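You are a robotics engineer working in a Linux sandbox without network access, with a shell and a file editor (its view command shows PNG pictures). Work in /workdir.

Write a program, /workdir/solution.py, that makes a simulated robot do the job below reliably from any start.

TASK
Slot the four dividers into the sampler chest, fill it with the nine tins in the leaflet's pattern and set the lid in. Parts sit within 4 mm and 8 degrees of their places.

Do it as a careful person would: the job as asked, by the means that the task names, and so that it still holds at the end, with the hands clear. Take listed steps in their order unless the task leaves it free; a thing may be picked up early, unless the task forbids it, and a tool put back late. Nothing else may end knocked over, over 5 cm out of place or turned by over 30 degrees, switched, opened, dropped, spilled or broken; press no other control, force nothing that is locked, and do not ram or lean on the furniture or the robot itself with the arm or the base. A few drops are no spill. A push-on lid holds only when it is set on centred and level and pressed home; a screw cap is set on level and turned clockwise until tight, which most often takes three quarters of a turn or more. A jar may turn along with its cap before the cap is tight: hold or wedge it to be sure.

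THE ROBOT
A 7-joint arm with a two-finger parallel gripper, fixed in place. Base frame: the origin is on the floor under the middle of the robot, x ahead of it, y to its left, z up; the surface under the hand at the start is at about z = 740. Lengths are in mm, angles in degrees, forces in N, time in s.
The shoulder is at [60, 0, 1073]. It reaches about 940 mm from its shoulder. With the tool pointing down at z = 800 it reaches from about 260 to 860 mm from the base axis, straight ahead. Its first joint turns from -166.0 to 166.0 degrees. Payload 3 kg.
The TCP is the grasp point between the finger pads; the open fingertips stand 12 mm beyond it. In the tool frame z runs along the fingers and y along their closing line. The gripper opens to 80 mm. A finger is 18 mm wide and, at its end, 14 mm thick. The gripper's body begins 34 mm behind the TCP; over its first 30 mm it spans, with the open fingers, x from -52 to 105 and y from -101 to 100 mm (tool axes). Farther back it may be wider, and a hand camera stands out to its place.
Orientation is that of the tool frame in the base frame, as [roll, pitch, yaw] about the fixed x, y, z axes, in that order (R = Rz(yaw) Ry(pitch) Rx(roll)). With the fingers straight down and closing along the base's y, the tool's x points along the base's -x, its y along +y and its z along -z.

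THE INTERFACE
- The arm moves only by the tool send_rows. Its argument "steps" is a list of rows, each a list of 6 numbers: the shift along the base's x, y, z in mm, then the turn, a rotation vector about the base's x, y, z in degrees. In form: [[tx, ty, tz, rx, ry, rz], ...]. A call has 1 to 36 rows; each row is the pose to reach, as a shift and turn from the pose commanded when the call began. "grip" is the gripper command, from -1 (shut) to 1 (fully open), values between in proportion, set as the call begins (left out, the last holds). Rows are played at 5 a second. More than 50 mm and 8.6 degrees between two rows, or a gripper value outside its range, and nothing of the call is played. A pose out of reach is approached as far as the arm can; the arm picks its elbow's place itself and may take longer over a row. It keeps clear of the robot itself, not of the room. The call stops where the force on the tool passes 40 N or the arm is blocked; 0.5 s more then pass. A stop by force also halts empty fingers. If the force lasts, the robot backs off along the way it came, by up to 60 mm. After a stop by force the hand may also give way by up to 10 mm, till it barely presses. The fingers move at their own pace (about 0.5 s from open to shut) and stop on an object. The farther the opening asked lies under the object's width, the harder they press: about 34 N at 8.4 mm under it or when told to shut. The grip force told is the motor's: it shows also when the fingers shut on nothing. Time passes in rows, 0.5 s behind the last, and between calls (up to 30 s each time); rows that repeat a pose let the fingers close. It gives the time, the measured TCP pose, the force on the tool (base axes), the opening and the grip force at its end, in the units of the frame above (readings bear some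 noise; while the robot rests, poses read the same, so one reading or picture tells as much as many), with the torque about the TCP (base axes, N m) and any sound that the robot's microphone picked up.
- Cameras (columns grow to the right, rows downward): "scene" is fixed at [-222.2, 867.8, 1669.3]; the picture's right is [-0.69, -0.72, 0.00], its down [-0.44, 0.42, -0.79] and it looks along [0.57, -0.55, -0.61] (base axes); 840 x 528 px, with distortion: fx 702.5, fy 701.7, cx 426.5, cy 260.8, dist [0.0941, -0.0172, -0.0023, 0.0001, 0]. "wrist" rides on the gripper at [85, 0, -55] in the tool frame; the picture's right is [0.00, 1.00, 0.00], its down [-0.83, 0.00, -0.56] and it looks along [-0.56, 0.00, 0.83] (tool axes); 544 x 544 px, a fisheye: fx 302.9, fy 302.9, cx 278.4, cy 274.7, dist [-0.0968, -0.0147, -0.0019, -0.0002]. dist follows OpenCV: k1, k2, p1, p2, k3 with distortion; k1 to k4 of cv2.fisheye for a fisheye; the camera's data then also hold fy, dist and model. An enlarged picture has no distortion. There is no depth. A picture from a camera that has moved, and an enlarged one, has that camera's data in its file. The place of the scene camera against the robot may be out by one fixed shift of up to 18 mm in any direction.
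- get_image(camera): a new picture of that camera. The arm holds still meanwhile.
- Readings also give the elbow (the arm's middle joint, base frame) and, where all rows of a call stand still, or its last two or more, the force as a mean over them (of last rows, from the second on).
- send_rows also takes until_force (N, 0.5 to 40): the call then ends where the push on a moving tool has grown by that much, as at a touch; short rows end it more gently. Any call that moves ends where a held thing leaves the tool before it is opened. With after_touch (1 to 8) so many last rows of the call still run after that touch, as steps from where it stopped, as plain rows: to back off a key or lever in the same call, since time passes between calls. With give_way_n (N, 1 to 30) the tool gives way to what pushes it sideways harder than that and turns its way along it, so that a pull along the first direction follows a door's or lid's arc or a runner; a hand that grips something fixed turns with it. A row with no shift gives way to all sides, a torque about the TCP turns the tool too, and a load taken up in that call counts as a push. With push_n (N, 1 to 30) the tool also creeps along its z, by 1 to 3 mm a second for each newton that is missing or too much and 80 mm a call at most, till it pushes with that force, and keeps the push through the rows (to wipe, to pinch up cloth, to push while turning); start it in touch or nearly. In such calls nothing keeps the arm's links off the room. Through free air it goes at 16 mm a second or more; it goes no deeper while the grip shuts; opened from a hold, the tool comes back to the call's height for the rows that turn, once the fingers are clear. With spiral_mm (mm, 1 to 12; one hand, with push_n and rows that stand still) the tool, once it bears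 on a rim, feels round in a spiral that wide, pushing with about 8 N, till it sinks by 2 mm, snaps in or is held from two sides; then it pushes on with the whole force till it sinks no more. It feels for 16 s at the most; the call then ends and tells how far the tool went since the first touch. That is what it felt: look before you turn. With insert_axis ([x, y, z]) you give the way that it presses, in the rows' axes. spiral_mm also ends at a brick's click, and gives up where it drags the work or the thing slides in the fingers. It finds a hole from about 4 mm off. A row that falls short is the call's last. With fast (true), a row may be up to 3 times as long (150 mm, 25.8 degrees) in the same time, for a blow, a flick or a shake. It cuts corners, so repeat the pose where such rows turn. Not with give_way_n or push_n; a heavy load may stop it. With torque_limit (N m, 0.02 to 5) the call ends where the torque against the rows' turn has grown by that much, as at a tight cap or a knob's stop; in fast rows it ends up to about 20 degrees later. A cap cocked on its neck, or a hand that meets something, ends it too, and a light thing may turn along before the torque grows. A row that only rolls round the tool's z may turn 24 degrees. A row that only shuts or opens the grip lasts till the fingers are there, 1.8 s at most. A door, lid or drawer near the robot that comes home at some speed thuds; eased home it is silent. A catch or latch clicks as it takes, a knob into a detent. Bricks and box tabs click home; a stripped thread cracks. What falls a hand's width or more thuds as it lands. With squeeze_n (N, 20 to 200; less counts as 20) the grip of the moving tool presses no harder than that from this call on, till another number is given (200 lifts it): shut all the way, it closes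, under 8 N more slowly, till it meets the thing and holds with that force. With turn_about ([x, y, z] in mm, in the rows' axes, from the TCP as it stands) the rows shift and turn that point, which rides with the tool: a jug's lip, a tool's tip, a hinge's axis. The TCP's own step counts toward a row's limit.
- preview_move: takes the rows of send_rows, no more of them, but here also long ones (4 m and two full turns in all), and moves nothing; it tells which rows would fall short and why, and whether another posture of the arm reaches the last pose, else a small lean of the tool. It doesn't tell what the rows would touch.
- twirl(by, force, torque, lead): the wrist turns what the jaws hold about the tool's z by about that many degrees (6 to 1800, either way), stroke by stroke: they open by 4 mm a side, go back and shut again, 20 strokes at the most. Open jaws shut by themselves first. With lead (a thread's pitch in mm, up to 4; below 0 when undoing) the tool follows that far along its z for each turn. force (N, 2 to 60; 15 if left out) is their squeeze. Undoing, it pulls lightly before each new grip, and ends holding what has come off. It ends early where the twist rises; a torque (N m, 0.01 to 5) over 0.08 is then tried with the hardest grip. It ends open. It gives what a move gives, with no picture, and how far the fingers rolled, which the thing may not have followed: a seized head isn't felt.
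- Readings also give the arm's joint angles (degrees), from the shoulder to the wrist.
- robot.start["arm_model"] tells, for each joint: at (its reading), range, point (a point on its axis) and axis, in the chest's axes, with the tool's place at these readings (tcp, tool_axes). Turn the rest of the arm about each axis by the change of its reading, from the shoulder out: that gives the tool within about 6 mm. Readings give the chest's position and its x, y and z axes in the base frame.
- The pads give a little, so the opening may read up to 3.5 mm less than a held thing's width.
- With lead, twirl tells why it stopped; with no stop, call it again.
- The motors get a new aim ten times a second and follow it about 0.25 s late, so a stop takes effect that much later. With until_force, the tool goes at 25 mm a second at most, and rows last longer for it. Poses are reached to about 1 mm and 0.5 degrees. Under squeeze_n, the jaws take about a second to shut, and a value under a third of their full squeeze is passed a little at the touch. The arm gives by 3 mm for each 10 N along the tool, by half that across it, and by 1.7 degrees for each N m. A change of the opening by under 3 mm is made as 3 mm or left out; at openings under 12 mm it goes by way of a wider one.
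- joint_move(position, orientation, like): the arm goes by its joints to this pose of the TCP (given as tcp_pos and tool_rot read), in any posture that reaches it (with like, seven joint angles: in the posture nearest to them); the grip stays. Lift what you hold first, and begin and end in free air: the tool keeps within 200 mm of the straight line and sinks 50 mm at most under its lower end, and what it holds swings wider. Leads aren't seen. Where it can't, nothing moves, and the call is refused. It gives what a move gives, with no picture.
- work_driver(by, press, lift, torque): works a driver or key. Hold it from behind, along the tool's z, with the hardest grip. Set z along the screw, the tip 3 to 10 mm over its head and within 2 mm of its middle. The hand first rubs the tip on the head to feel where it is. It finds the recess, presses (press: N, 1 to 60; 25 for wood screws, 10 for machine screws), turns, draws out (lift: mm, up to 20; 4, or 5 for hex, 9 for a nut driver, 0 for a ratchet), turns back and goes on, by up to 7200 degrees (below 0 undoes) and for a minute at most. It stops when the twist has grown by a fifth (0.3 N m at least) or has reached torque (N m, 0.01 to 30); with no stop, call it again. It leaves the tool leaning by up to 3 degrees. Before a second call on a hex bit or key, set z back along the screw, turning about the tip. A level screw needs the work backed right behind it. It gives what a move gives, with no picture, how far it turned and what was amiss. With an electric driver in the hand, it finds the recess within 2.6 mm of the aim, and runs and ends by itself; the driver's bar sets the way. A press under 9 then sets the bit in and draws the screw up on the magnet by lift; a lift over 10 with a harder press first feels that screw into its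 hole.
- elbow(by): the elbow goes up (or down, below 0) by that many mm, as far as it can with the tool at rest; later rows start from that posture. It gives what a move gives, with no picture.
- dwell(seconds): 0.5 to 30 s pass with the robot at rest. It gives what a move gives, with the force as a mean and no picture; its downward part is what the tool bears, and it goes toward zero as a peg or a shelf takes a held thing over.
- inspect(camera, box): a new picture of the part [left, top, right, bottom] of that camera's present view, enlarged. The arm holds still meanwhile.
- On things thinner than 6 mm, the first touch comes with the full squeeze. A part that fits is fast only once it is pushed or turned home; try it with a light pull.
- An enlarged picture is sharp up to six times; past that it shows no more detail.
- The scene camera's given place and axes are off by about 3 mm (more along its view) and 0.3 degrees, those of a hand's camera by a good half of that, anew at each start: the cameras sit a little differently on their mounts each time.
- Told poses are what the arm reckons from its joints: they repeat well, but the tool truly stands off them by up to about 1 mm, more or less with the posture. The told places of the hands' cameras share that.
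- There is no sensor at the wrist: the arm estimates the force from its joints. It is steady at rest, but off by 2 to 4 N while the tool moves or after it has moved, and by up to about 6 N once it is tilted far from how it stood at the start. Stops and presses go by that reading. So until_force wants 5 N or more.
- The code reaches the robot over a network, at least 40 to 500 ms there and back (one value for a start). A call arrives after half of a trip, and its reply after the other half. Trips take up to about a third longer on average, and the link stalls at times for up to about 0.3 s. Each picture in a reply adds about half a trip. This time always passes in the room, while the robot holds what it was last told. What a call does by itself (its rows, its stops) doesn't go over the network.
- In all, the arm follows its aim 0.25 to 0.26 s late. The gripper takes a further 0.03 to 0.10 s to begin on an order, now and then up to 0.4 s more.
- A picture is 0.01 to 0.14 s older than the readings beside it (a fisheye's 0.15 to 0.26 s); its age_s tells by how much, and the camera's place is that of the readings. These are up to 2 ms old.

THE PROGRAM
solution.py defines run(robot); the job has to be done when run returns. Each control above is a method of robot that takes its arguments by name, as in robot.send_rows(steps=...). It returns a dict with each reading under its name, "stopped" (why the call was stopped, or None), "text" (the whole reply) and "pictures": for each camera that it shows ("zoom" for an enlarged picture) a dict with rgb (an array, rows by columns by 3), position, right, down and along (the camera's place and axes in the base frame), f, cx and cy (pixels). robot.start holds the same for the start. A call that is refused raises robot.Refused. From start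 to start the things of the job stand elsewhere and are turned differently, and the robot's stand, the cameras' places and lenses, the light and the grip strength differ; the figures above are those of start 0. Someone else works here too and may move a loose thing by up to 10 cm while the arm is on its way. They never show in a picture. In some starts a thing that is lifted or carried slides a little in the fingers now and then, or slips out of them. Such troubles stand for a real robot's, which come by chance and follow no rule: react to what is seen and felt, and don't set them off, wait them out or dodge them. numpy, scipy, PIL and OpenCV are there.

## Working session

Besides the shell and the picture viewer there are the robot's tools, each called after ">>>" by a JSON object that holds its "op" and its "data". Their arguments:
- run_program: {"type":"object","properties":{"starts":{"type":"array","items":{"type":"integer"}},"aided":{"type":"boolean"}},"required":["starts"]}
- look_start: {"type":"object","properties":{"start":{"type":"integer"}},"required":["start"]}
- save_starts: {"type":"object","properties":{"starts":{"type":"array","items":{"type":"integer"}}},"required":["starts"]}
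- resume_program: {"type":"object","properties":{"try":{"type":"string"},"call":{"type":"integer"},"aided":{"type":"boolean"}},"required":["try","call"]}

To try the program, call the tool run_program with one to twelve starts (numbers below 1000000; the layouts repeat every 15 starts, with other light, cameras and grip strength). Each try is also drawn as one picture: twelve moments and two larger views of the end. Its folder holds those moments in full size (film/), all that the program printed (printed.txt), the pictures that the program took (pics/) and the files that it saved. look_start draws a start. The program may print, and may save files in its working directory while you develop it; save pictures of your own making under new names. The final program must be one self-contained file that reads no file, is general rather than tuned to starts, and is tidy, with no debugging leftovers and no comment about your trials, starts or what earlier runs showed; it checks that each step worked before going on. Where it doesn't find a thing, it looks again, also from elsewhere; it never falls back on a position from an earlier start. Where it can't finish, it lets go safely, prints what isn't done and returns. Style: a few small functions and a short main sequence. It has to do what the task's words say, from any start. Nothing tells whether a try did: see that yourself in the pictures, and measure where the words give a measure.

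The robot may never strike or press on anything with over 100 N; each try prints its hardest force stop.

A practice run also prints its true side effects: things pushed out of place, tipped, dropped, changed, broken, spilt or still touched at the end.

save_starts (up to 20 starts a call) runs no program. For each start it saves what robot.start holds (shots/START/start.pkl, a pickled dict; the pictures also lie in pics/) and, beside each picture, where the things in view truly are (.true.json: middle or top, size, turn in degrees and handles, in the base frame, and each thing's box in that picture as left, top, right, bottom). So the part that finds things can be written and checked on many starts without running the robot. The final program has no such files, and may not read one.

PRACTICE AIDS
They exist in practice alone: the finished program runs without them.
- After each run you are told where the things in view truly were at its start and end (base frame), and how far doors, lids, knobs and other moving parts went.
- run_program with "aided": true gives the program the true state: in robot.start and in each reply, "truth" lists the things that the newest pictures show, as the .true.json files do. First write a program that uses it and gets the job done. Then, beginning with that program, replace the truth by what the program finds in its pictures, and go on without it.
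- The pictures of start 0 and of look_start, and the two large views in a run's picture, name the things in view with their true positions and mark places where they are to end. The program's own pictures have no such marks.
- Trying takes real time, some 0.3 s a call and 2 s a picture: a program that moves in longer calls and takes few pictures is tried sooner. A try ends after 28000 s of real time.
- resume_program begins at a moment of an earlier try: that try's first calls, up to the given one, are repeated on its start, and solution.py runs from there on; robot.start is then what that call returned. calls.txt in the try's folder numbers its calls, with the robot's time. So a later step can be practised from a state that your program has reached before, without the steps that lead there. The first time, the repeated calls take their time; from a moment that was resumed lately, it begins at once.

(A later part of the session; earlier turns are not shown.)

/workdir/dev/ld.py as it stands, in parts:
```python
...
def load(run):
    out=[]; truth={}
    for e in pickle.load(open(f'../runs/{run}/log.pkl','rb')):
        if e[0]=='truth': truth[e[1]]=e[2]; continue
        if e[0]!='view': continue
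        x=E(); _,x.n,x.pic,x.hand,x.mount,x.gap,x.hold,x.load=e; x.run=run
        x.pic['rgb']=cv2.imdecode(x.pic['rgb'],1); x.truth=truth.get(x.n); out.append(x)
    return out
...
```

```bash
cd /workdir; cat src/e_steps.py; cat build.sh inj.sh; ls dev; cat dev/trace.py
```

```text
# ---------------------------------------------------------------- planning a move

AIR = TABLE + CHEST[2] + 20
APPROACHES = [(0, 18, pose()), (2, 8, pose())] + [
    (2 + turn / 10, 18 + turn / 2, pose(**{axis: side * turn}))
    for turn in (15, 30) for axis in ("yaw", "roll") for side in (1, -1)]


@dataclass
class Move:
    """Takes a part to a target; the hand comes to it at entry, so far open, and then has the hold."""
    cost: float
    hold: Hold
    entry: np.ndarray
    opening: float
    target: np.ndarray


def hand_cost(hand, gap, obstacles):
    """How awkward a pose of the hand is; infinite where the hand can't be."""
    effort = max(strain(hand), strain(hand + np.outer((0, 0, 80, 0), (0, 0, 0, 1))))
    if hand[2, 2] < 0.5 or effort > 1:
        return np.inf
    fingers = clearance(shifted(hand, z=4), finger_boxes(gap), obstacles)
    body = clearance(hand, BODY_BOXES, obstacles)
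    if fingers < 2 or body < 4:
        return np.inf
    return 2 * effort ** 2 + 2 / fingers + 12 / body + abs(polar(hand)[3]) / 400


def letting_go(kind, target, hold):
    """Where the hand opens: a tin is let go in its cell once the fingers reach the chest's rim."""
    hand = target @ hold
    if kind in TINS.values() and lowest(target, kind.shape) > TABLE + 1:
        return above(hand, np.r_[finger_boxes(0), BODY_BOXES], TABLE + CHEST[2] + 2.5)
    return hand


def moves(kind, start, targets, obstacles, shunned=()):
    """Yields ever better moves that take a part from the start to one of the targets."""
    bound, ups = np.inf, np.reshape(targets, (-1, 4, 4))[:, 2]
    for hold in itertools.takewhile(lambda hold: hold.cost < bound, kind.holds):
        grasp = hold.spot @ hold.hand
        ends = list(itertools.compress(targets, ups @ grasp[:, 2] > 0.5))
        if not ends or start[2] @ grasp[:, 2] < 0.2:
            continue
        for cost, margin, skew in APPROACHES:
            entry, opening = start @ hold.spot @ skew @ hold.hand, min(hold.width + margin, 80)
            cost += hold.cost + sum(np.exp(-np.hypot(*apart(entry, T)) / 20) for T in shunned)
            if cost < bound and (cost := cost + hand_cost(entry, opening, obstacles)) < bound:
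                costs = [cost + hand_cost(letting_go(kind, T, grasp), hold.width + 10, obstacles) for T in ends]
                if min(costs) < bound:
                    bound = min(costs)
                    yield Move(bound, hold, entry, opening, ends[np.argmin(costs)])
                break


def resting_poses(bench, part):
    """Yields the ways to put a part down between two grips, those nearest to upright first."""
    kind, obstacles = part.kind, bench.obstacles(but=part)

    def laid(frames, turns, room):
        poses = [above(frame @ turn @ pose(z=-kind.height / 2), kind.shape, TABLE) for frame in frames for turn in turns]
        return [T for T in poses if gaps(T, kind.shape, obstacles).min() > room]

    spots = [spot @ pose(yaw=yaw) for spot in bench.free_spots(part) for yaw in range(0, 360, 45)]
    yield laid(spots, [pose()], 20)
    if kind in DIVIDERS:
        walls = [bench.chest @ side_face(CHEST, quarter) @ pose(x, CHEST[2] / 2, 3, roll=-8)
                 @ pose(y=kind.shape[0, 1, 0] - CHEST[2]) for quarter in range(4) for x in (0, -40, 40)]
        yield laid(walls, [pose(yaw=end, roll=face) for end in (90, -90) for face in (90, -90)], 1)
    if kind is not COVER:
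        yield laid(spots, [pose(roll=90, pitch=0) @ pose(yaw=q) for q in range(0, 360, 180 if kind in DIVIDERS else 90)], 20)


def move_home(bench, part, seat):
    """The best move of an upright part straight into its seat, if there is one."""
    seats = [bench.chest @ seat @ pose(yaw=yaw) for yaw in (0, 180)] if upright(part.pose) else []
    return min(moves(part.kind, part.pose, seats, bench.obstacles(but=part), part.shunned),
               key=lambda move: move.cost, default=None)


def move_aside(bench, part, seat):
    """The best move to a resting pose from which the fewest further moves reach the seat."""
    targets, obstacles = [bench.chest @ seat @ pose(yaw=yaw) for yaw in (0, 180)], bench.obstacles(but=part)
    for poses in resting_poses(bench, part):
        targets = [T for T in poses if any(moves(part.kind, T, targets, obstacles))]
        if found := list(moves(part.kind, part.pose, targets, obstacles, part.shunned)):
            return found[-1]
    raise Mishap("no grip takes it from where it lies")


def handiest(bench, kind, seat):
    """The part of a kind to take next: the outermost divider, or the tin that is easiest to get."""
    parts = [part for part in bench.parts if part.kind is kind]
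    return parts[0] if kind in DIVIDERS else min(
        parts, key=lambda part: getattr(move_home(bench, part, seat), "cost", np.inf))


# ---------------------------------------------------------------- looking

OVERLOOKS = ((520, -32, 1150, 15), (620, -11, 1150, 0), (520, 11, 1150, 0), (600, 32, 1150, -15),
             (640, 20, 1100, 30), (480, 0, 1120, 0), (640, -24, 1100, -20), (560, -42, 1120, 30))


def survey(arm, camera):
    """Takes stock of the table that the scene camera faces, from further places while something is missing."""
    reach = (TABLE + 30 - camera["position"][2]) / camera["along"][2]
    middle, views = bearing(np.add(camera["position"], np.multiply(camera["along"], reach))), []
    for distance, side, height, twist in OVERLOOKS:
        arm.travel(radial(distance, middle + side, height) @ pose(yaw=twist), np.zeros((0, 3)), grip=1)
        views.append(arm.look())
        if len(views) >= 4:
            try:
                return Bench(views[-4:], radial(640, middle, TABLE))
            except Mishap as mishap:
                missing = mishap
    raise missing


def hover(arm, bench, hand, **options):
    """Takes the hand to a pose to look from, or as near to it as is easy."""
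    obstacles, inward = bench.obstacles(but=arm.load), -radial(0, bearing(hand[:3, 3]), 0)[:2, 0]
    while (strain(hand) > 0.7 or arm.room(hand, obstacles) < 15) and polar(hand)[0] > 400:
        hand = shifted(hand, *inward * 10, 4)
    arm.travel(hand, obstacles, **options)


def look_round(arm, bench, point, stations):
    """Views of a point from stations: the hand's twist, and its offset in its own axes."""
    views = []
    for twist, offset in stations:
        hover(arm, bench, pose(*point[:2], TABLE, bearing(point) + twist) @ pose(*offset), grip=1)
        views.append(arm.look())
    return views


def calibrate(arm, bench):
    """Fits the camera's seat on the hand to views of the chest from four sides."""
    stations = ((-90, (10, 45, 160)), (0, (45, -35, 200)), (90, (10, -45, 160)), (180, (45, 35, 200)))
    for _ in range(3):
        views = look_round(arm, bench, bench.chest[:3, 3], stations)
        chest = match(views, CHEST_BAND, bench.chest, 120, 120, 2, range(-30, 31, 2))[0]
        bench.chest, share = fit(views, CHEST_RIM, chest, (5, 5, 0, 3, 0, 0), (8, 5, 3, 1.5, 1),
                                 mount_give=(2, 2, 2, 0.1, 0.1, 0.1))
        if share > 0.65 and near(views[0].mount, np.eye(4), 12, 1):
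            arm.mount = views[0].mount
            return
    raise Mishap("the views of the chest do not agree")


def track_chest(arm, bench, yaw):
    """Looks at the chest from over it, and again if it stands elsewhere than it did."""
    for height in (160, 175, 190):
        hover(arm, bench, pose(*apply(bench.chest, (0, 0, height)), yaw) @ pose(30))
        view = arm.look()
        if arm.load and arm.load.kind is not COVER:
            view.hide(apply(arm.held(), spread(*arm.load.kind.shape[0] + [[-3], [3]], 25)))
        chest, share = fit([view], CHEST_RIM, bench.chest, (3, 3, 1, 2, 0, 0), (3, 2, 1))
        if share > 0.5:
            chest[2, 3] = TABLE
            bench.chest = blend(bench.chest, chest, 0.5) if near(chest, bench.chest, 1.5, 1) else chest
            return
        chest, score = match([view], CHEST_BAND, bench.chest, 120, 120, 1.5, range(-40, 41, 2))
        if score > 0.2:
            bench.chest = chest
    raise Mishap("the chest is not where it stood")


def locate(arm, bench, part, yaw):
    """Measures the pose of an upright part from close over it."""
    kind, top = part.kind, top_of(part.kind.marks if part.kind in DIVIDERS else part.kind.model)
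    hover(arm, bench, pose(*part.pose[:2, 3], max(AIR + 20, part.pose[2, 3] + kind.height + 40), yaw), grip=1)
    view = arm.look(apply(part.pose, spread(*kind.shape[0] + [(-20, -20, 0), (20, 20, 0)], 50)))
    window, yaws = ((25, 25), range(-90, 90, 3)) if kind in TINS.values() else ((25, 15), range(-12, 13))
    T, score = match([view], top, part.pose, *window, 0.5, yaws)
    T, share = fit([view], top, T, (2, 2, 1, 3, 0, 0), (2, 1.5))
    if score < 0.25 or share < 0.4:
        raise Mishap("it is not where it stood")
    part.pose = np.r_[T[:2], part.pose[2:]]


def settled(T, shape):
    """A measured pose, set level and on the table or in the rack where it nearly is."""
    axis = T[:3, np.abs(T[2, :3]).argmax()] * np.sign(T[2, np.abs(T[2, :3]).argmax()])
    if axis[2] < np.cos(np.radians(5)):
        return T
    middle = shape[0].mean(0)
    T = pivoted(Rotation.from_rotvec([np.cross(axis, (0, 0, 1))]), apply(T, middle), apply(T, middle))[0] @ T
    level = min(TABLE + np.array([0, RACK_FLOOR, RACK[2]]), key=lambda level: abs(lowest(T, shape) - level))
    return above(T, shape, level) if abs(lowest(T, shape) - level) < 3 else T


def find_again(arm, bench, part, expected):
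    """Looks round the place where a part was lost, then from higher up and further afield."""
    kind, point = part.kind, apply(part.pose, (0, 0, part.kind.height / 2))
    for height, radius, turn in ((220, 170, 0), (290, 240, -15), (350, 330, 10)):
        views = look_round(arm, bench, point, [(twist + turn, (-40, 0, height)) for twist in (-75, 10, 95, 175)])
        standing = [match(views, top_of(kind.model), pose(*point[:2], TABLE + z), radius, radius, 1.5, range(0, 180, 4))[0]
                    for z in ((0, RACK[2], CHEST[2]) if kind is COVER else (0,))]
        T, share = Search(views, kind, point, radius, bench.solids(but=part)).result(expected + standing)
        if share > 0.35:
            part.pose, part.lost = settled(T, kind.shape), False
            return
    raise Mishap("it is not to be found")


def check_hold(arm):
    """Measures how a tin or the lid sits in the fingers, in case it has slid."""
    kind, held = arm.load.kind, arm.held()
    view = arm.look(apply(held, spread(*kind.shape[0] + [[-6], [6]], 80)))
    give, reaches = ((3, 0.3, 3, 5, 4, 1), (8, 4, 2, 1)) if kind is COVER else ((2, 0.3, 2, 0, 3, 0), (2, 1))
    slides = [pose(x, 0, -drop, pitch=pitch) for drop in (0, 3, 6, 9) for x in (0, -3, 3) for pitch in (0, -6, 6)]
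    for slide in slides[:1 if kind is COVER else None]:
        T, share = fit([view], kind.model, arm.hand @ slide @ np.linalg.inv(arm.hold), give, reaches, about=arm.hand)
        if share > 0.4:
            if kind is COVER or not near(T, held, 2, 2):
                arm.hold = between(T, arm.hand)
            return


# ---------------------------------------------------------------- handling

def backed_off(hand):
    """The hand, drawn back from a grip by the most upward way between the pads."""
    way = np.array([0, 0, 1]) - hand[2, 1] * hand[:3, 1]
    return shifted(hand, *25 * way / np.linalg.norm(way))


def withdraw(arm, height=AIR):
    """Goes straight up until the hand and its load are over everything."""
    if arm.over(arm.aim, height)[2, 3] > arm.aim[2, 3] + 1:
        arm.slide(arm.over(arm.aim, height))


def over_part(part):
    """A height at which the hand is clear of a part and of all else."""
    return max(AIR, upper_side(part.pose, part.kind.shape)[:, 2].max() + 10)


def let_go(arm):
    part = arm.load
    arm.unload()
    arm.grip(arm.gap + 11)
    arm.slide(backed_off(arm.aim))
    withdraw(arm, over_part(part))


def pick_up(arm, bench, part, move):
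    """Grips a part as the move asks and lifts it."""
    ready = backed_off(move.entry)
    high = above(ready, np.r_[finger_boxes(move.opening), BODY_BOXES], over_part(part))
    arm.travel(high, bench.obstacles(), grip=move.opening / 40 - 1)
    if (abs(move.entry[2, 1]) > 0.05 and arm.feel(ready, 5) > 4) or arm.feel(move.entry, 5) > 4:
        part.shunned.append(move.entry)
        raise Mishap("the hand met something on its way down")
    arm.grip(0)
    gap, width = arm.gap, move.hold.width
    if not max(width - 4, width / 2) < gap < width + 2:
        arm.grip(move.opening)
        part.shunned.append(move.entry)
        raise Mishap(f"the fingers shut to {gap} mm")
    arm.load, arm.hold = part, move.hold.spot @ move.hold.hand @ between(move.entry, arm.hand)
    withdraw(arm)


def set_down(arm, bench, target):
    """Puts the load down outside the chest."""
    part, hand = arm.load, target @ arm.hold
    arm.travel(arm.over(hand, AIR), bench.obstacles(but=part))
    if arm.feel(shifted(hand, z=-4)) > 20:
        raise Mishap("something is in the way of putting it down")
    let_go(arm)
    part.pose, part.lost = target, not upright(target)


def put_aside(arm, bench):
    """Puts the load down wherever that is easiest in the hold that it has."""
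    obstacles = bench.obstacles(but=arm.load)
    for poses in resting_poses(bench, arm.load):
        costs = [hand_cost(T @ arm.hold, arm.gap + 10, obstacles) for T in poses]
        if min(costs, default=np.inf) < np.inf:
            return set_down(arm, bench, poses[np.argmin(costs)])
    raise Mishap("there is no place to put it down")


def lower_into(arm, bench, seat):
    """Lowers the held part into its seat, looking anew and aiming aside each time that it catches."""
    part = arm.load
    for scatter in (0, 0.5, 1.2, 1.2):
        track_chest(arm, bench, heading(bench.chest @ seat @ arm.hold))
        target = bench.chest @ seat @ pose(*CHANCE.normal(0, scatter, 2))
        arm.travel(arm.over(target @ arm.hold, AIR), bench.obstacles(but=part))
        if part.kind not in DIVIDERS:
            check_hold(arm)
        arm.slide(arm.over(target @ arm.hold, AIR - 10))
        end = shifted(letting_go(part.kind, target, arm.hold), z=0 if part.kind in TINS.values() else -2)
        if arm.feel(end, 3) < (5 if part.kind is COVER else 12):
            return
        withdraw(arm)
    raise Mishap("it catches on its way in")


def press_home(arm, bench, kind, seat):
    """Presses on a part's top with shut fingers, as upright as they reach, and feels its height."""
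    top = pose(*apply(bench.chest @ seat, (0, 0, kind.height)), heading(arm.aim))
    outward = pose(yaw=bearing(top[:3, 3]) - heading(top))
    leaning = (top @ outward @ pose(pitch=-lean) @ outward.T for lean in range(0, 46, 5))
    hand = next((hand for hand in leaning if max(strain(hand), strain(shifted(hand, z=60))) < 0.9), top)
    hand = above(hand @ pose(z=12), finger_boxes(0), top[2, 3])
    arm.travel(arm.over(hand, max(AIR, top[2, 3] + 10)), bench.obstacles(), grip=-1)
    height = arm.feel(shifted(hand, z=-7), 3) - 7
    withdraw(arm, AIR + 15)
    if not -4.5 < height < 2.5:
        raise Mishap("it does not sit at its height")


def advance(arm, bench, part, seat):
    """Makes the next move with a part; tells whether it is in its seat then."""
    if arm.load:
        put_aside(arm, bench)
    seats = [seat, seat @ pose(yaw=180)]
    if part.lost:
        find_again(arm, bench, part, [bench.chest @ seat, part.origin])
    if not any(near(part.pose, bench.chest @ seat, 5, 6) for seat in seats):
        if upright(part.pose):
            move = move_home(bench, part, seat)
            locate(arm, bench, part, heading(move.entry) if move else bearing(part.pose[:3, 3]) + 150)
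        move = move_home(bench, part, seat)
        if not move:
            move = move_aside(bench, part, seat)
            pick_up(arm, bench, part, move)
            set_down(arm, bench, move.target)
            return False
        pick_up(arm, bench, part, move)
        lower_into(arm, bench, between(bench.chest, move.target))
        let_go(arm)
        part.pose = bench.chest @ seat
    press_home(arm, bench, part.kind, seat)
    return True


def install(arm, bench, kind, seat):
    """Brings a part of this kind into a seat, by as many moves as its pose and any mishaps ask for."""
    part = handiest(bench, kind, seat)
    for _ in range(14):
        try:
            if advance(arm, bench, part, seat):
                bench.parts.remove(part)
                bench.placed.append((kind, seat))
                return
        except Mishap as mishap:
            print(f"{kind.name}: {mishap}")
            part.lost = True
            withdraw(arm)
    raise Mishap(f"the {kind.name} could not be put in")


def assembly_steps(pattern):
    """The parts in the leaflet's order, each with its seat in the chest's frame."""
    x, y = CELL_PITCH
    steps = [(LONG_DIVIDER, pose(0, side * y / 2, CHEST_FLOOR)) for side in (1, -1)]
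    steps += [(SHORT_DIVIDER, pose(side * x / 2, 0, CHEST_FLOOR, 90)) for side in (-1, 1)]
    steps += [(TINS[colour], pose(column * x, row * y, CHEST_FLOOR))
              for colour, (column, row) in zip(pattern, CELLS)]
    return steps + [(COVER, pose(z=CHEST_LEDGE))]


def run(robot):
    arm = Arm(robot)
    try:
        bench = survey(arm, robot.start["pictures"]["scene"])
        calibrate(arm, bench)
        for kind, seat in assembly_steps(bench.pattern):
            install(arm, bench, kind, seat)
        print("The chest is assembled.")
    except (Mishap, robot.Refused) as mishap:
        print(f"Not finished: {mishap}")
    arm.slide(shifted(arm.aim, z=40))
#!/bin/sh
cd /workdir
python3 - "$@" <<'PY'
import glob,sys,re
s='\n\n\n'.join(open(f).read().strip('\n') for f in sorted(glob.glob('src/?_*.py')))+'\n'
open('dev/lib.py','w').write(s)
open('solution.py','w').write(s+(open('dev/trace.py').read() if 'dev' in sys.argv else ''))
print(len(s.splitlines()),'lines')
PY
#!/bin/sh
# inj.sh "CHANCES=...; ROWS=...; STEPS=..."
cd /workdir; ./build.sh dev; cat dev/inject.py >> solution.py; echo "$1" >> solution.py; python3 -c "import ast;ast.parse(open('solution.py').read())"
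base.py
base2.py
cases.py
chest.py
drop.py
drops.py
ed.py
ev.py
inject.py
keep_008.py
keep_010.py
ld.py
lib.py
s1.py
s2.py
s3.py
s4.py
slides.py
srch.py
t1.py
t10.py
t11.py
t12.py
t13.py
t14.py
t15.py
t16.py
t17.py
t18.py
t2.py
t20.py
t21.py
t22.py
t3.py
t4.py
t5.py
t6.py
t7.py
t8.py
t9.py
tr.sh
trace.py
u1.py
u2.py
u3.py
u5.py
v0.py
x.pkl


# ======== development trace (not part of the final program)
import pickle as _pk, time as _tm, functools as _ft
np.set_printoptions(suppress=True, linewidth=200, precision=2)
_LOG, _N = [], [0]
_KNOWN = ['stopped', 'text', 'time', 'tcp_pos', 'tool_rot', 'wrist_force', 'torque', 'finger_gap', 'gripper_force', 'joint angles', 'elbow', "joints allow a turn about the tool's z of", 'chest position', 'chest axes', 'pictures', 'truth', 'mean force']
_OUT = open('trace.txt', 'w')
def _p(*a): print(*a, file=_OUT, flush=True)
class _Robot:
    def __init__(s, r): s.r = r; s.start = r.start; s.Refused = r.Refused
    def __getattr__(s, name):
        def call(**kw):
            _N[0] += 1
            r = getattr(s.r, name)(**kw)
            if 'tcp_pos' in r:
                o = {k: v for k, v in kw.items() if k != 'steps'}
                _p(f"  #{_N[0]} t{r['time']} {len(kw.get('steps', []))}rows {o} ->", r['tcp_pos'], r['tool_rot'], 'F', r['wrist_force'], 'gap', r['finger_gap'], (r['stopped'] or '').replace('the force on the tool changed by as much as was asked; the commanded pose now lies on the row\'s line, as far along as the tool got', 'TOUCH'), [(k, v) for k, v in r.items() if k not in _KNOWN and not k.startswith('stopped')] or '')
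            else:
                _p(f"  #{_N[0]} {name}", kw.get('box', ''))
            if r.get('truth'): _LOG.append(('truth', _N[0], r['truth']))
            return r
        return call
def numbers(T):
    y, r, p = Rotation.from_matrix(T[:3, :3]).as_euler("ZXY", degrees=True)
    return np.r_[T[:3, 3], y, p, r]
import warnings as _w; _w.filterwarnings('ignore', message='Gimbal')
def _show(x):
    if isinstance(x, np.ndarray) and x.shape == (4, 4): return str(numbers(x).round(2))
    if isinstance(x, (tuple, list)) and len(x) < 4: return ' '.join(map(_show, x))
    if isinstance(x, Kind): return x.name
    if isinstance(x, Part): return x.kind.name + _show(x.pose)
    if isinstance(x, Move): return f'MOVE cost {x.cost:.1f} w{x.hold.width:.0f} open {x.opening:.0f} hold {_show(x.hold.spot @ x.hold.hand)} entry {_show(x.entry)} to {_show(x.target)}'
    if isinstance(x, (float, np.floating)): return f'{x:.2f}'
    if isinstance(x, (bool, np.bool_, int, str)) or x is None: return str(x)
    return '.'
def _wrap(name, before=False):
    f = globals()[name]
    def g(*a, **k):
        if before: _p(name, *[_show(x) for x in a if _show(x) != '.'])
        try: r = f(*a, **k)
        except Mishap as m:
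            _p(' ', name, 'MISHAP', m); raise
        if not before or r is not None: _p('   ', name, '=', _show(r))
        if name == 'check_hold': _p('    hold', _show(a[0].hold))
        if name == 'calibrate': _p('    mount', _show(a[0].mount))
        if name == 'survey': _p('    pattern', r.pattern, *['\n      ' + _show(p) for p in r.parts])
        if name in ('locate', 'find_again'): _p('    ->', _show(a[2]))
        if name == 'find_again': _LOG.append(('found', _N[0], a[2].kind.name, a[2].pose))
        return r
    globals()[name] = g
_find = find_again
def find_again(arm, bench, part, *a):
    _LOG.append(('lost', _N[0], part.kind.name, part.pose, bench.solids(but=part), a, _pk.dumps((bench.chest, bench.rack, [(k.name, s) for k, s in bench.placed], [(p.kind.name, p.pose) for p in bench.parts if p is not part], bench.fixtures, bench.bare))))
    return _find(arm, bench, part, *a)
for _n in ('fit',): _wrap(_n)
for _n in ('survey', 'calibrate', 'install', 'locate', 'find_again', 'pick_up', 'lower_into', 'press_home', 'check_hold', 'track_chest', 'set_down', 'put_aside', 'move_aside'): _wrap(_n, True)
_match = match
def match(*a, **k):
    r = _match(*a, **k)
    _p('    match =', _show(r))
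    return r
_look = Arm.look
def _look2(s, *a, **k):
    v = _look(s, *a, **k)
    _LOG.append(('view', _N[0], {k: x for k, x in v.lens.items()}, s.hand, s.mount, s.gap, s.hold if s.load else None, s.load.kind.name if s.load else None))
    return v
Arm.look = _look2
_run = run
def run(robot):
    try: _run(_Robot(robot))
    finally:
        for e in _LOG:
            if e[0] == 'view': e[2]['rgb'] = cv2.imencode('.png', e[2]['rgb'])[1]
        _pk.dump(_LOG, open('log.pkl', 'wb'))
```

```bash
cd /workdir; cat dev/inject.py dev/ed.py dev/cases.py dev/u5.py dev/ev.py dev/u1.py; ls runs; cat dev/tr.sh
```

```text
# ======== injected drops (development only)
_RNG, _DROP, _DONE = [None], [None], set()
_play = Arm.play
def _play2(s, poses, **o):
    if s.load and _DROP[0] is not None and 'until_force' not in o:
        if _DROP[0] < len(poses):
            k, _DROP[0] = _DROP[0], None
            if k: _play(s, poses[:k], **o)
            _p('INJECT', _show(s.held()))
            part = s.load; s.load = None
            _play(s, poses[k:k + 2], grip=min((s.gap + 5) / 40 - 1, 1))
            _play(s, [s.aim], grip=-1)
            s.load = part
            return _play(s, poses[k + 2:k + 3] or [s.aim])
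        _DROP[0] -= len(poses)
    return _play(s, poses, **o)
Arm.play = _play2
_pick = pick_up
def pick_up(arm, bench, part, move):
    _DROP[0] = None
    if id(part) not in _DONE and _RNG[0].random() < CHANCES[part.kind.name.split()[-1]]:
        _DONE.add(id(part)); _DROP[0] = int(_RNG[0].integers(*ROWS))
    return _pick(arm, bench, part, move)
_steps = assembly_steps
def assembly_steps(p): return [s for k, s in enumerate(_steps(p)) if k in STEPS]
_run0 = run
def run(robot):
    _RNG[0] = np.random.default_rng(int(abs(robot.start["pictures"]["scene"]["position"][0]) * 10))
    _run0(robot)
A,B,C,D,E=['/workdir/src/'+f for f in ('a_geometry.py','b_vision.py','c_arm.py','d_bench.py','e_steps.py')]
def sub(f,a,b,new):
    s=open(f).read(); i=s.index(a); j=s.index(b,i) if b else len(s); open(f,'w').write(s[:i]+new+s[j:])
def rep(f,a,b):
    s=open(f).read(); assert a in s,a; open(f,'w').write(s.replace(a,b))
from ld import *
import os
def tname(n): return 'sampler tin' if 'tin' in n else 'chest lid' if n=='lid' else n
SEATS=[pose(0,23.25,5),pose(0,-23.25,5),pose(-28.25,0,5,90),pose(28.25,0,5,90)]
def cases(pattern,limit=99):
    for d in sorted(glob.glob(f'../runs/{pattern}')):
        run=os.path.basename(d); log=pickle.load(open(d+'/log.pkl','rb')); L=None; count=0
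        for e in log:
            c=E(); b=Bench.__new__(Bench)
            if e[0]=='drop':
                _,c.n,c.name,c.last,parts,b.chest,b.rack,placed,b.fixtures=e; placed=list(zip(placed,SEATS)); c.expected=[]; b.bare=None
            elif e[0]=='lost':
                _,c.n,c.name,c.last,_,ex,blob=e; b.chest,b.rack,placed,parts,b.fixtures,b.bare=pickle.loads(blob); c.expected=ex[0] if ex else []
            else: continue
            count+=1
            if count>limit: break
            L=L or load(run)
            b.placed=[(KINDS[n],s) for n,s in placed]; b.parts=[Part(KINDS[n],T) for n,T in parts]
            c.kind=KINDS[c.name]; c.part=Part(c.kind,c.last,True); b.parts.append(c.part); c.bench=b; c.run=run
            xs=[x for x in L if x.n>c.n][:4]
            if len(xs)<4: continue
            c.xs=xs; c.views=[view(x) for x in xs]; c.truth=[t for x in xs for t in x.truth or []]
            known=[apply(T,sh[0].mean(0)) for T,sh,col in b.solids(c.part)]
            ts=[t for t in c.truth if t['name']==tname(c.name)]
            c.true=max(ts,key=lambda t:min(min(np.linalg.norm(k-t['centre']) for k in known),30)-np.linalg.norm(c.last[:2,3]-t['centre'][:2])/1000) if ts else None
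            yield c
from cases import *
ims=[]; ev=[]
for c in cases(sys.argv[1],int(sys.argv[3]) if len(sys.argv)>3 else 99):
    if sys.argv[2] not in c.name: continue
    t0=time.time(); k=c.kind; b=c.bench; b.refresh(c.views); p=apply(c.last,[0,0,k.height/2])
    S=Search(c.views,k,b.solids(c.part))
    space=np.concatenate([raster(pose(*p[:2],TABLE+z),170,170,4) for z in range(2,130,4)])
    g=S.guesses(space); T,s,l=S.result(g+c.expected)
    m=apply(T,S.middle); t=c.true
    print(c.run[:3],c.run[-2:],c.n,c.name,f'{time.time()-t0:.0f}s share {s:.2f} like {l:.2f}','err',(m-t['centre']).round(1),'tilt',round(np.degrees(np.arccos(T[2,2].clip(-1,1)))),t['tilt'],'z',t['centre'][2],flush=True)
    v=c.views[1]; u=np.int32(v.pixels(m)).clip(130,413); im=draw(v,k.model,T); e=np.uint8(np.clip(S.evidence[1]*127+128,0,255))[...,None].repeat(3,2)
    im=np.hstack([x[u[1]-130:u[1]+130,u[0]-130:u[0]+130] for x in (im,e)]); cv2.putText(im,f'{c.run[-2:]} {c.n}',(5,15),0,.5,(255,255,255)); ims.append(im)
sheet(ims[:24],4,f'/tmp/{sys.argv[2]}.png')
"""ev.py run... : events of a run with the truth at each search; sheet of the searches"""
from ld import *
import re
ims=[]
def tname(n): return 'sampler tin' if 'tin' in n else 'chest lid' if n=='lid' else n
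args=[a for a in sys.argv[1:] if not a.startswith('-')]; lim=int(([a[2:] for a in sys.argv if a.startswith('-n')] or [99])[0])
for run in args:
    log=pickle.load(open(f'../runs/{run}/log.pkl','rb')); L=load(run); found=[e for e in log if e[0]=='found']; k=0; print('=====',run)
    lines=open(f'../runs/{run}/trace.txt').read().split('\n'); last=''; share=0; n=0; last_call=''
    for l in lines:
        if l.startswith('  #'): n=int(l.split()[0][1:]); last_call=l if 'rows' in l else last_call
        if l.startswith('    fit ='): share=max(share,float(l.split()[-1]))
        if l.startswith('find_again'): share=0; last='f'
        elif l.startswith('    ->') and last=='f':
            _,m,name,T=found[k]; k+=1; last=''
            if k>lim: break
            kind=KINDS[name]; c=apply(T,[0,0,kind.height/2]); vs=[x for x in L if x.n<=m][-4:]
            ts=[t for x in vs for t in x.truth or [] if t['name']==tname(name)]
            t=min(ts,key=lambda t:np.linalg.norm(c-t['centre'])) if ts else None
            print(f'#{m} FOUND {name} s{share:.2f} c',c.round(),'tilt',round(np.degrees(np.arccos(T[2,2].clip(-1,1)))),*(('| err',(c-t['centre']).round(1),'tilt',t['tilt']) if t else ()))
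            ims.append(draw(view(vs[1]),kind.model,T,title=f'{run[-3:]} #{m}',scale=1)[60:420,92:452].copy()); cv2.putText(ims[-1],f'{run[-3:]} #{m}',(5,15),0,.5,(255,255,255))
        elif l.startswith('pick_up') and ('-a' in sys.argv or 'hold [ 0. 0. 44.' not in re.sub(' +',' ',l)):
            print(f'#{n} pick',re.sub(r'\.\d*','',re.sub(' +',' ',l[l.index('MOVE')+5:])))
        elif 'MISHAP' in l and not l.startswith('  install'): print(f'#{n}',l.strip(),'|',re.sub(' +',' ',last_call[last_call.find('->'):])[:150] if 'left' not in l else '')
        elif l.startswith(('INJECT','install','drag','nudge')): print(f'#{n}',re.sub(r'\.\d*','',re.sub(' +',' ',l)))
if ims: sheet(ims[:20],5)
import time; t0=time.time()
from ld import *
print('import',time.time()-t0,[len(k.holds) for k in KINDS.values()])
for run in sorted(glob.glob('../runs/008_*')+glob.glob('../runs/009_*')):
    run=run.split('/')[-1]; L=load(run)
    vs=[view(x) for x in L[:4]]; middle=bearing(L[1].hand[:3,3])+11
    t0=time.time()
    try: b=Bench(vs,radial(640,middle,TABLE))
    except Mishap as m: print(run,m); continue
    truth=[t for x in L[:4] for t in x.truth]
    err=[min(np.hypot(*(p.pose[:2,3]-t['centre'][:2])) for t in truth) for p in b.parts]
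    t1=time.time()-t0; t0=time.time(); b.shunned=[]; out=[]
    for kind,seat in assembly_steps(b.pattern):
        p=handiest(b,kind,seat); m=move_home(b,p,seat)
        s=''
        if not m: m=move_aside(b,p,seat); s='*'
        out.append(f'{s}{m.cost:.1f}/{numbers(m.hold.hand)[4]:.0f}'); b.parts.remove(p); b.placed.append((kind,seat))
    print(run[-2:],''.join(c[0] for c in b.pattern),f'{t1:.0f}s err {max(err):.1f} bare {len(b.bare)} plan {time.time()-t0:.0f}s',*out,flush=True)
002_start0
003_start0
004_start16
004_start17
004_start18
004_start21
004_start23
004_start24
004_start26
004_start28
005_start0
006_start30
006_start37
007_start31
007_start32
007_start33
007_start34
007_start35
007_start36
008_start30
008_start31
008_start33
008_start34
008_start36
008_start40
009_start45
009_start46
009_start47
009_start48
009_start49
009_start50
009_start51
009_start52
009_start53
009_start54
009_start56
009_start57
010_start31
010_start33
010_start36
010_start40
011_start60
011_start62
011_start64
011_start65
011_start67
011_start69
#!/bin/sh
# compact trace: tr.sh run pattern before after
grep -v "^  #.*\(get_image\|inspect\)" /workdir/runs/$1/trace.txt | grep -n -B${3:-10} -A${4:-30} "$2" | cut -c1-200 | sed 's/^[0-9]*[-:]//; s/{.until_force.: 10}/feel/; s/, / /g; s/  */ /g'
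```

View /workdir/start0/pics/000_scene.png

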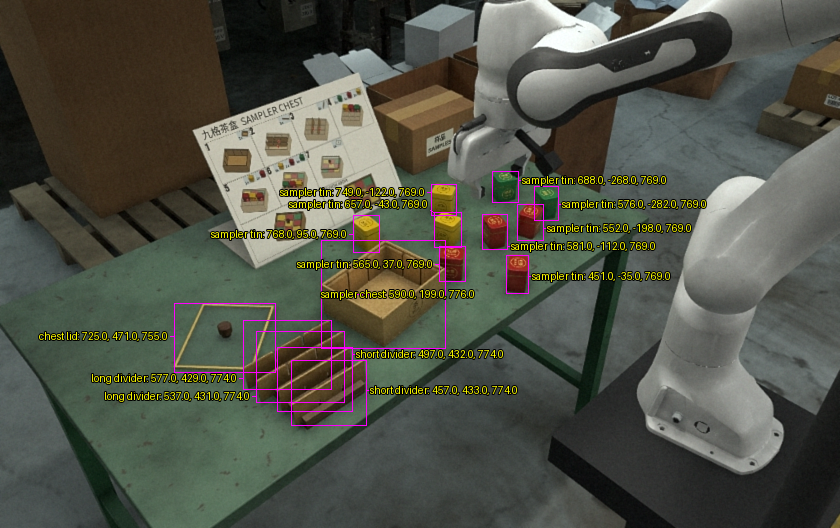

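```bash
cd /workdir; ./build.sh; cat dev/ld.py; cd dev; timeout 500 python3 u5.py '0[01][09]_*' tin
```

```text
1220 lines
from lib import *
import pickle,glob,time,sys
from v0 import sheet
np.set_printoptions(suppress=True,linewidth=200,precision=2)
class E: pass
def load(run):
    out=[]; truth={}
    for e in pickle.load(open(f'../runs/{run}/log.pkl','rb')):
        if e[0]=='truth': truth[e[1]]=e[2]; continue
        if e[0]!='view': continue
        x=E(); _,x.n,x.pic,x.hand,x.mount,x.gap,x.hold,x.load=e; x.run=run
        x.pic['rgb']=cv2.imdecode(x.pic['rgb'],1); x.truth=truth.get(x.n); out.append(x)
    return out
def view(x,mount=None):
    v=View(x.pic,x.hand,x.mount if mount is None else mount)
    for box in finger_boxes(x.gap): v.hide(apply(x.hand,spread(*box,50)))
    return v
def draw(v,model,T,col=(255,0,255),title='',scale=1):
    im=np.ascontiguousarray(np.clip(v.lens['rgb']*(230/np.percentile(v.lens['rgb'],99.5)),0,255).astype(np.uint8))
    im[v.depth==0]//=2
    if scale!=1: im=cv2.resize(im,None,fx=scale,fy=scale)
    if model is not None:
        P=moved(T,model)
        for u,w in (v.pixels(P[v.shows(P),0])+.5)*scale-.5: cv2.circle(im,(int(u*4),int(w*4)),3,col,-1,shift=2)
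    cv2.putText(im,title,(5,15),0,.5,(255,255,255)); return im
KINDS={k.name:k for k in [*DIVIDERS,*TINS.values(),COVER]}

def numbers(T):
    y, r, p = Rotation.from_matrix(T[:3, :3]).as_euler("ZXY", degrees=True)
    return np.r_[T[:3, 3], y, p, r]
009 45 97 red tin 8s share 0.41 like 0.82 err [-0.7 -0.7 -0.6] tilt 91 90 z 760.0
009 45 135 red tin 7s share 0.51 like 0.85 err [ 1.4 -0.9 -1. ] tilt 90 90 z 760.0
009 46 77 yellow tin 8s share 0.52 like 0.37 err [-0.5  0.5  0.7] tilt 0 0 z 769.0
009 49 43 yellow tin 7s share 0.19 like 0.61 err [-80.1  30.6  10.8] tilt 8 90 z 760.0
009 49 79 green tin 8s share 0.19 like 0.08 err [ 1.1 -2.   0.4] tilt 6 0 z 774.0Traceback (most recent call last):
  File "/workdir/dev/u5.py", line 8, in <module>
    g=S.guesses(space); T,s,l=S.result(g+c.expected)
                              ~~~~~~~~^^^^^^^^^^^^^^
  File "/workdir/dev/lib.py", line 837, in result
    T, size = self.best_of(guesses)[0], np.ptp(self.kind.shape[0], axis=0)
              ~~~~~~~~~~~~^^^^^^^^^
  File "/workdir/dev/lib.py", line 828, in best_of
    poses, shares = map(np.array, zip(*(
    ^^^^^^^^^^^^^
ValueError: not enough values to unpack (expected 2, got 0)
```

```bash
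cd /workdir/dev; sed -i 's/S.result(g+c.expected)/S.result(g+c.expected+[c.last])/' u5.py; timeout 550 python3 u5.py '0[01][09]_*' tin
```

```text
009 45 97 red tin 8s share 0.41 like 0.82 err [-0.7 -0.7 -0.6] tilt 91 90 z 760.0
009 45 135 red tin 8s share 0.51 like 0.85 err [ 1.4 -0.9 -1. ] tilt 90 90 z 760.0
009 46 77 yellow tin 7s share 0.52 like 0.37 err [-0.5  0.5  0.7] tilt 0 0 z 769.0
009 49 43 yellow tin 6s share 0.19 like 0.61 err [-80.1  30.6  10.8] tilt 8 90 z 760.0
009 49 79 green tin 7s share 0.19 like 0.08 err [ 1.1 -2.   0.4] tilt 6 0 z 774.0
009 50 44 red tin 3s share 0.13 like -0.44 err [119.1 280.2 867.7] tilt 59 180 z 29.0
009 52 44 green tin 7s share 0.50 like 0.42 err [-0.5  0.2  0.3] tilt 89 90 z 760.0
009 53 45 red tin 8s share 0.23 like 0.70 err [0.1 2.1 1.9] tilt 85 90 z 765.0
009 53 83 yellow tin 7s share 0.39 like 0.60 err [0.2 0.  0.1] tilt 176 180 z 774.0
009 56 60 red tin 7s share 0.38 like 0.81 err [-0.2  0.3  0.2] tilt 178 0 z 769.0
009 56 96 red tin 7s share 0.52 like 0.58 err [-0.9  0.5  1.2] tilt 89 90 z 760.0
009 57 60 red tin 7s share 0.41 like 0.77 err [ 0.7  0.8 -0.8] tilt 90 90 z 760.0
009 57 96 yellow tin 7s share 0.52 like 0.58 err [-0.1  0.3 -0.9] tilt 89 90 z 765.0
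010 31 142 green tin 7s share 0.35 like 0.35 err [-2.1  1.5  1.7] tilt 84 0 z 774.0
010 36 130 green tin 7s share 0.45 like 0.34 err [-1.6  0.9  0. ] tilt 2 0 z 769.0
010 36 235 red tin 7s share 0.26 like 0.76 err [ 0.4 -1.4 -0.9] tilt 85 0 z 769.0
010 40 94 yellow tin 8s share 0.23 like 0.62 err [-2.1  2.2  0.6] tilt 79 0 z 769.0
```

View /tmp/tin.png

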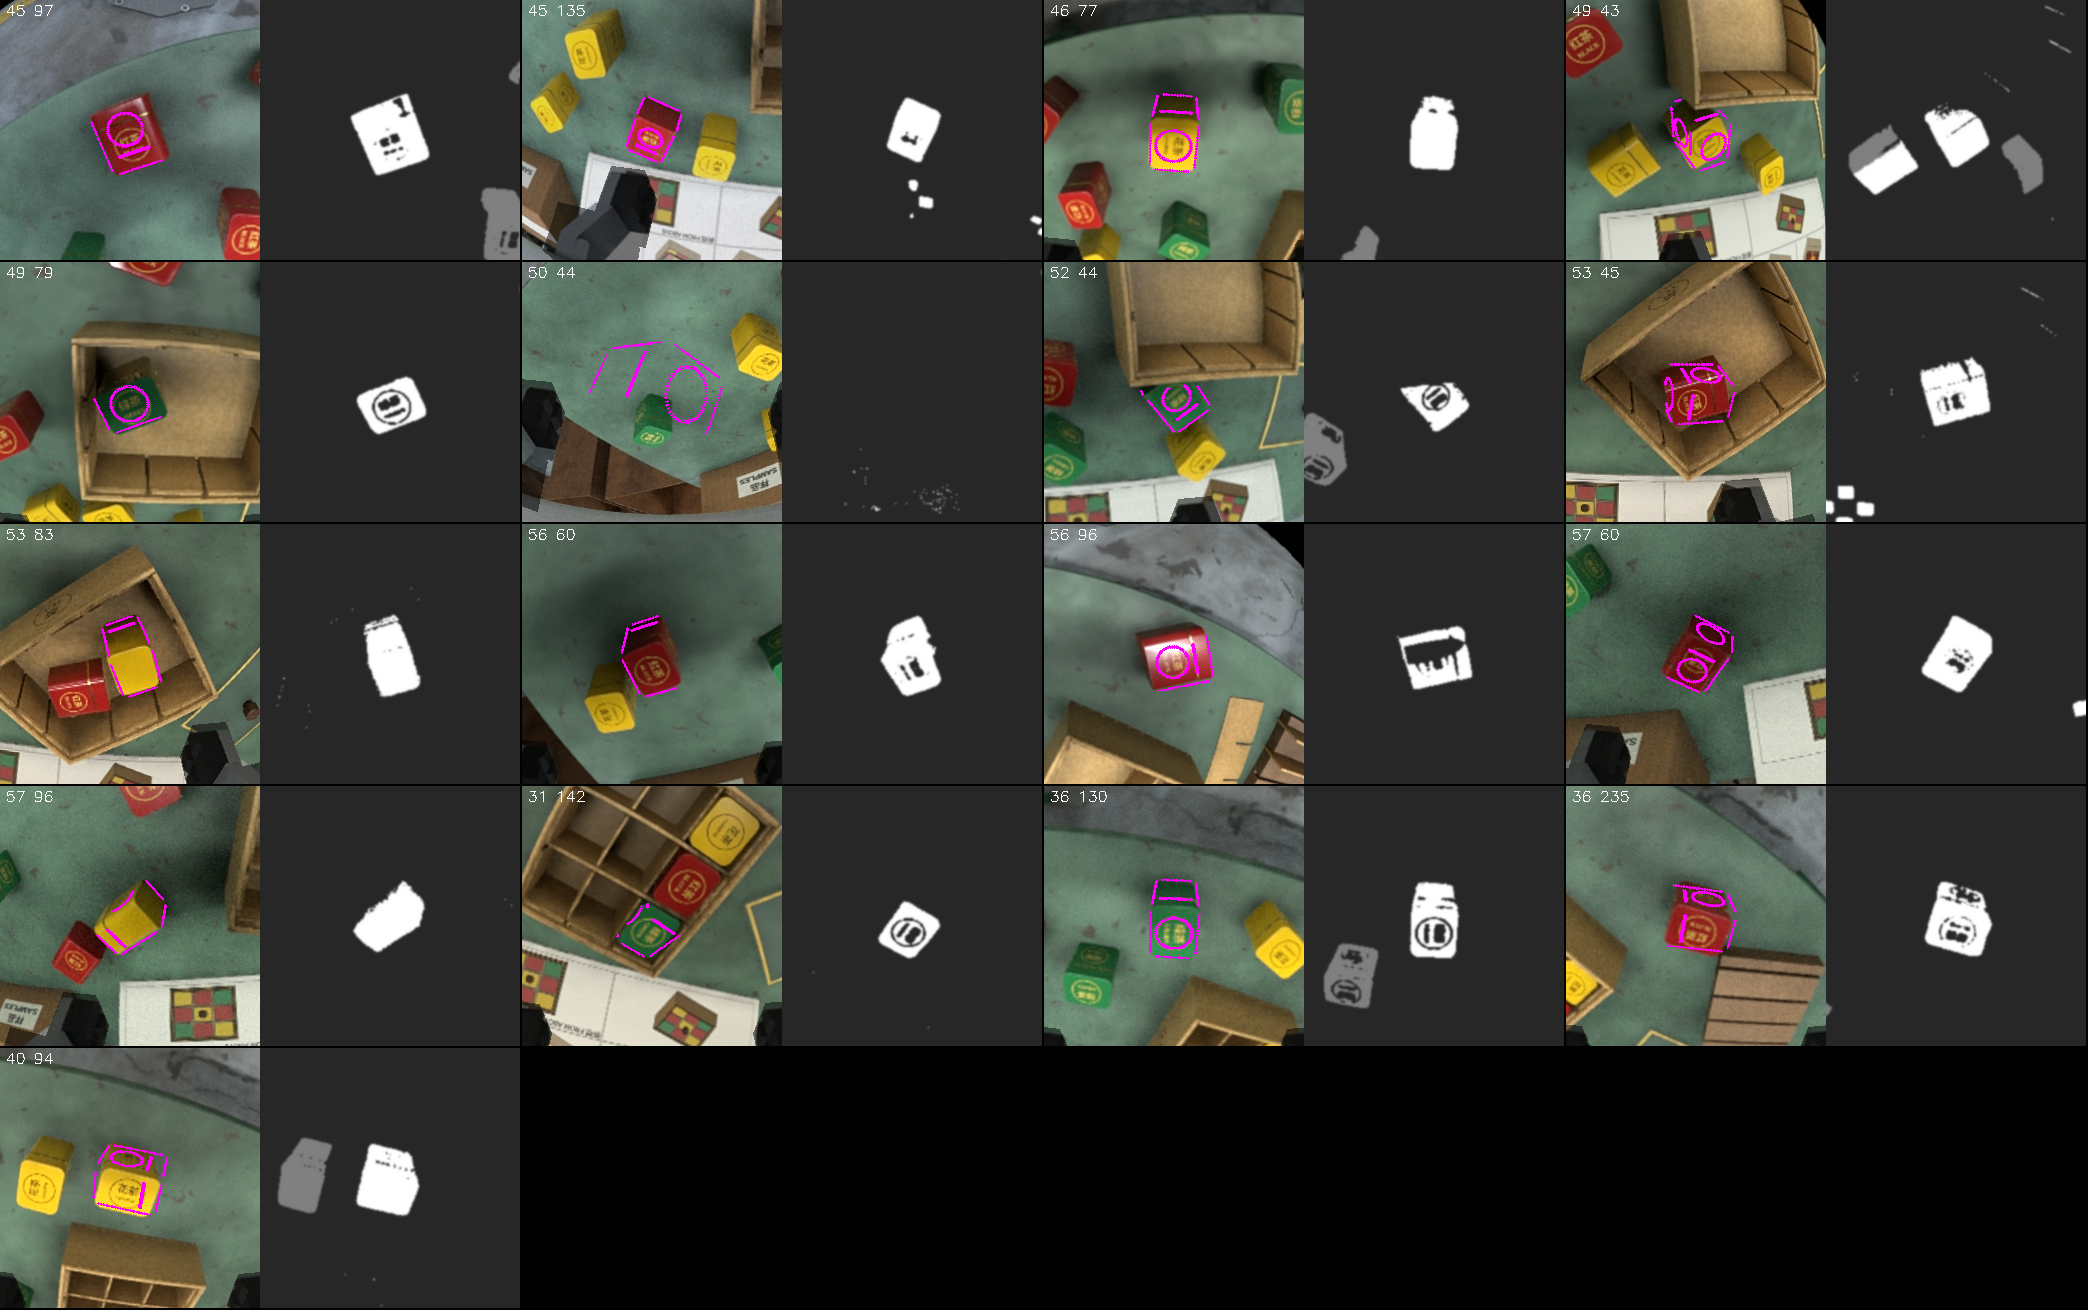

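```bash
cd /workdir/dev; python3 -c "
from ld import *
L=load('010_start31')
print(set((x.pic['rgb'].shape, round(x.pic['f'])) for x in L))
"; cat ../runs/010_start31/printed.txt | tail -20
```

```text
{((544, 544, 3), 740), ((544, 544, 3), 563), ((544, 544, 3), 575), ((544, 544, 3), 590), ((544, 544, 3), 303), ((544, 544, 3), 730), ((544, 544, 3), 736), ((544, 544, 3), 440), ((544, 544, 3), 586), ((544, 544, 3), 470), ((544, 544, 3), 735), ((544, 544, 3), 738), ((544, 544, 3), 567), ((544, 544, 3), 500), ((544, 544, 3), 564), ((544, 544, 3), 570), ((544, 544, 3), 640), ((544, 544, 3), 1067), ((544, 544, 3), 1018), ((544, 544, 3), 435), ((544, 544, 3), 734)}
green tin: it does not sit at its height
The chest is assembled.
```

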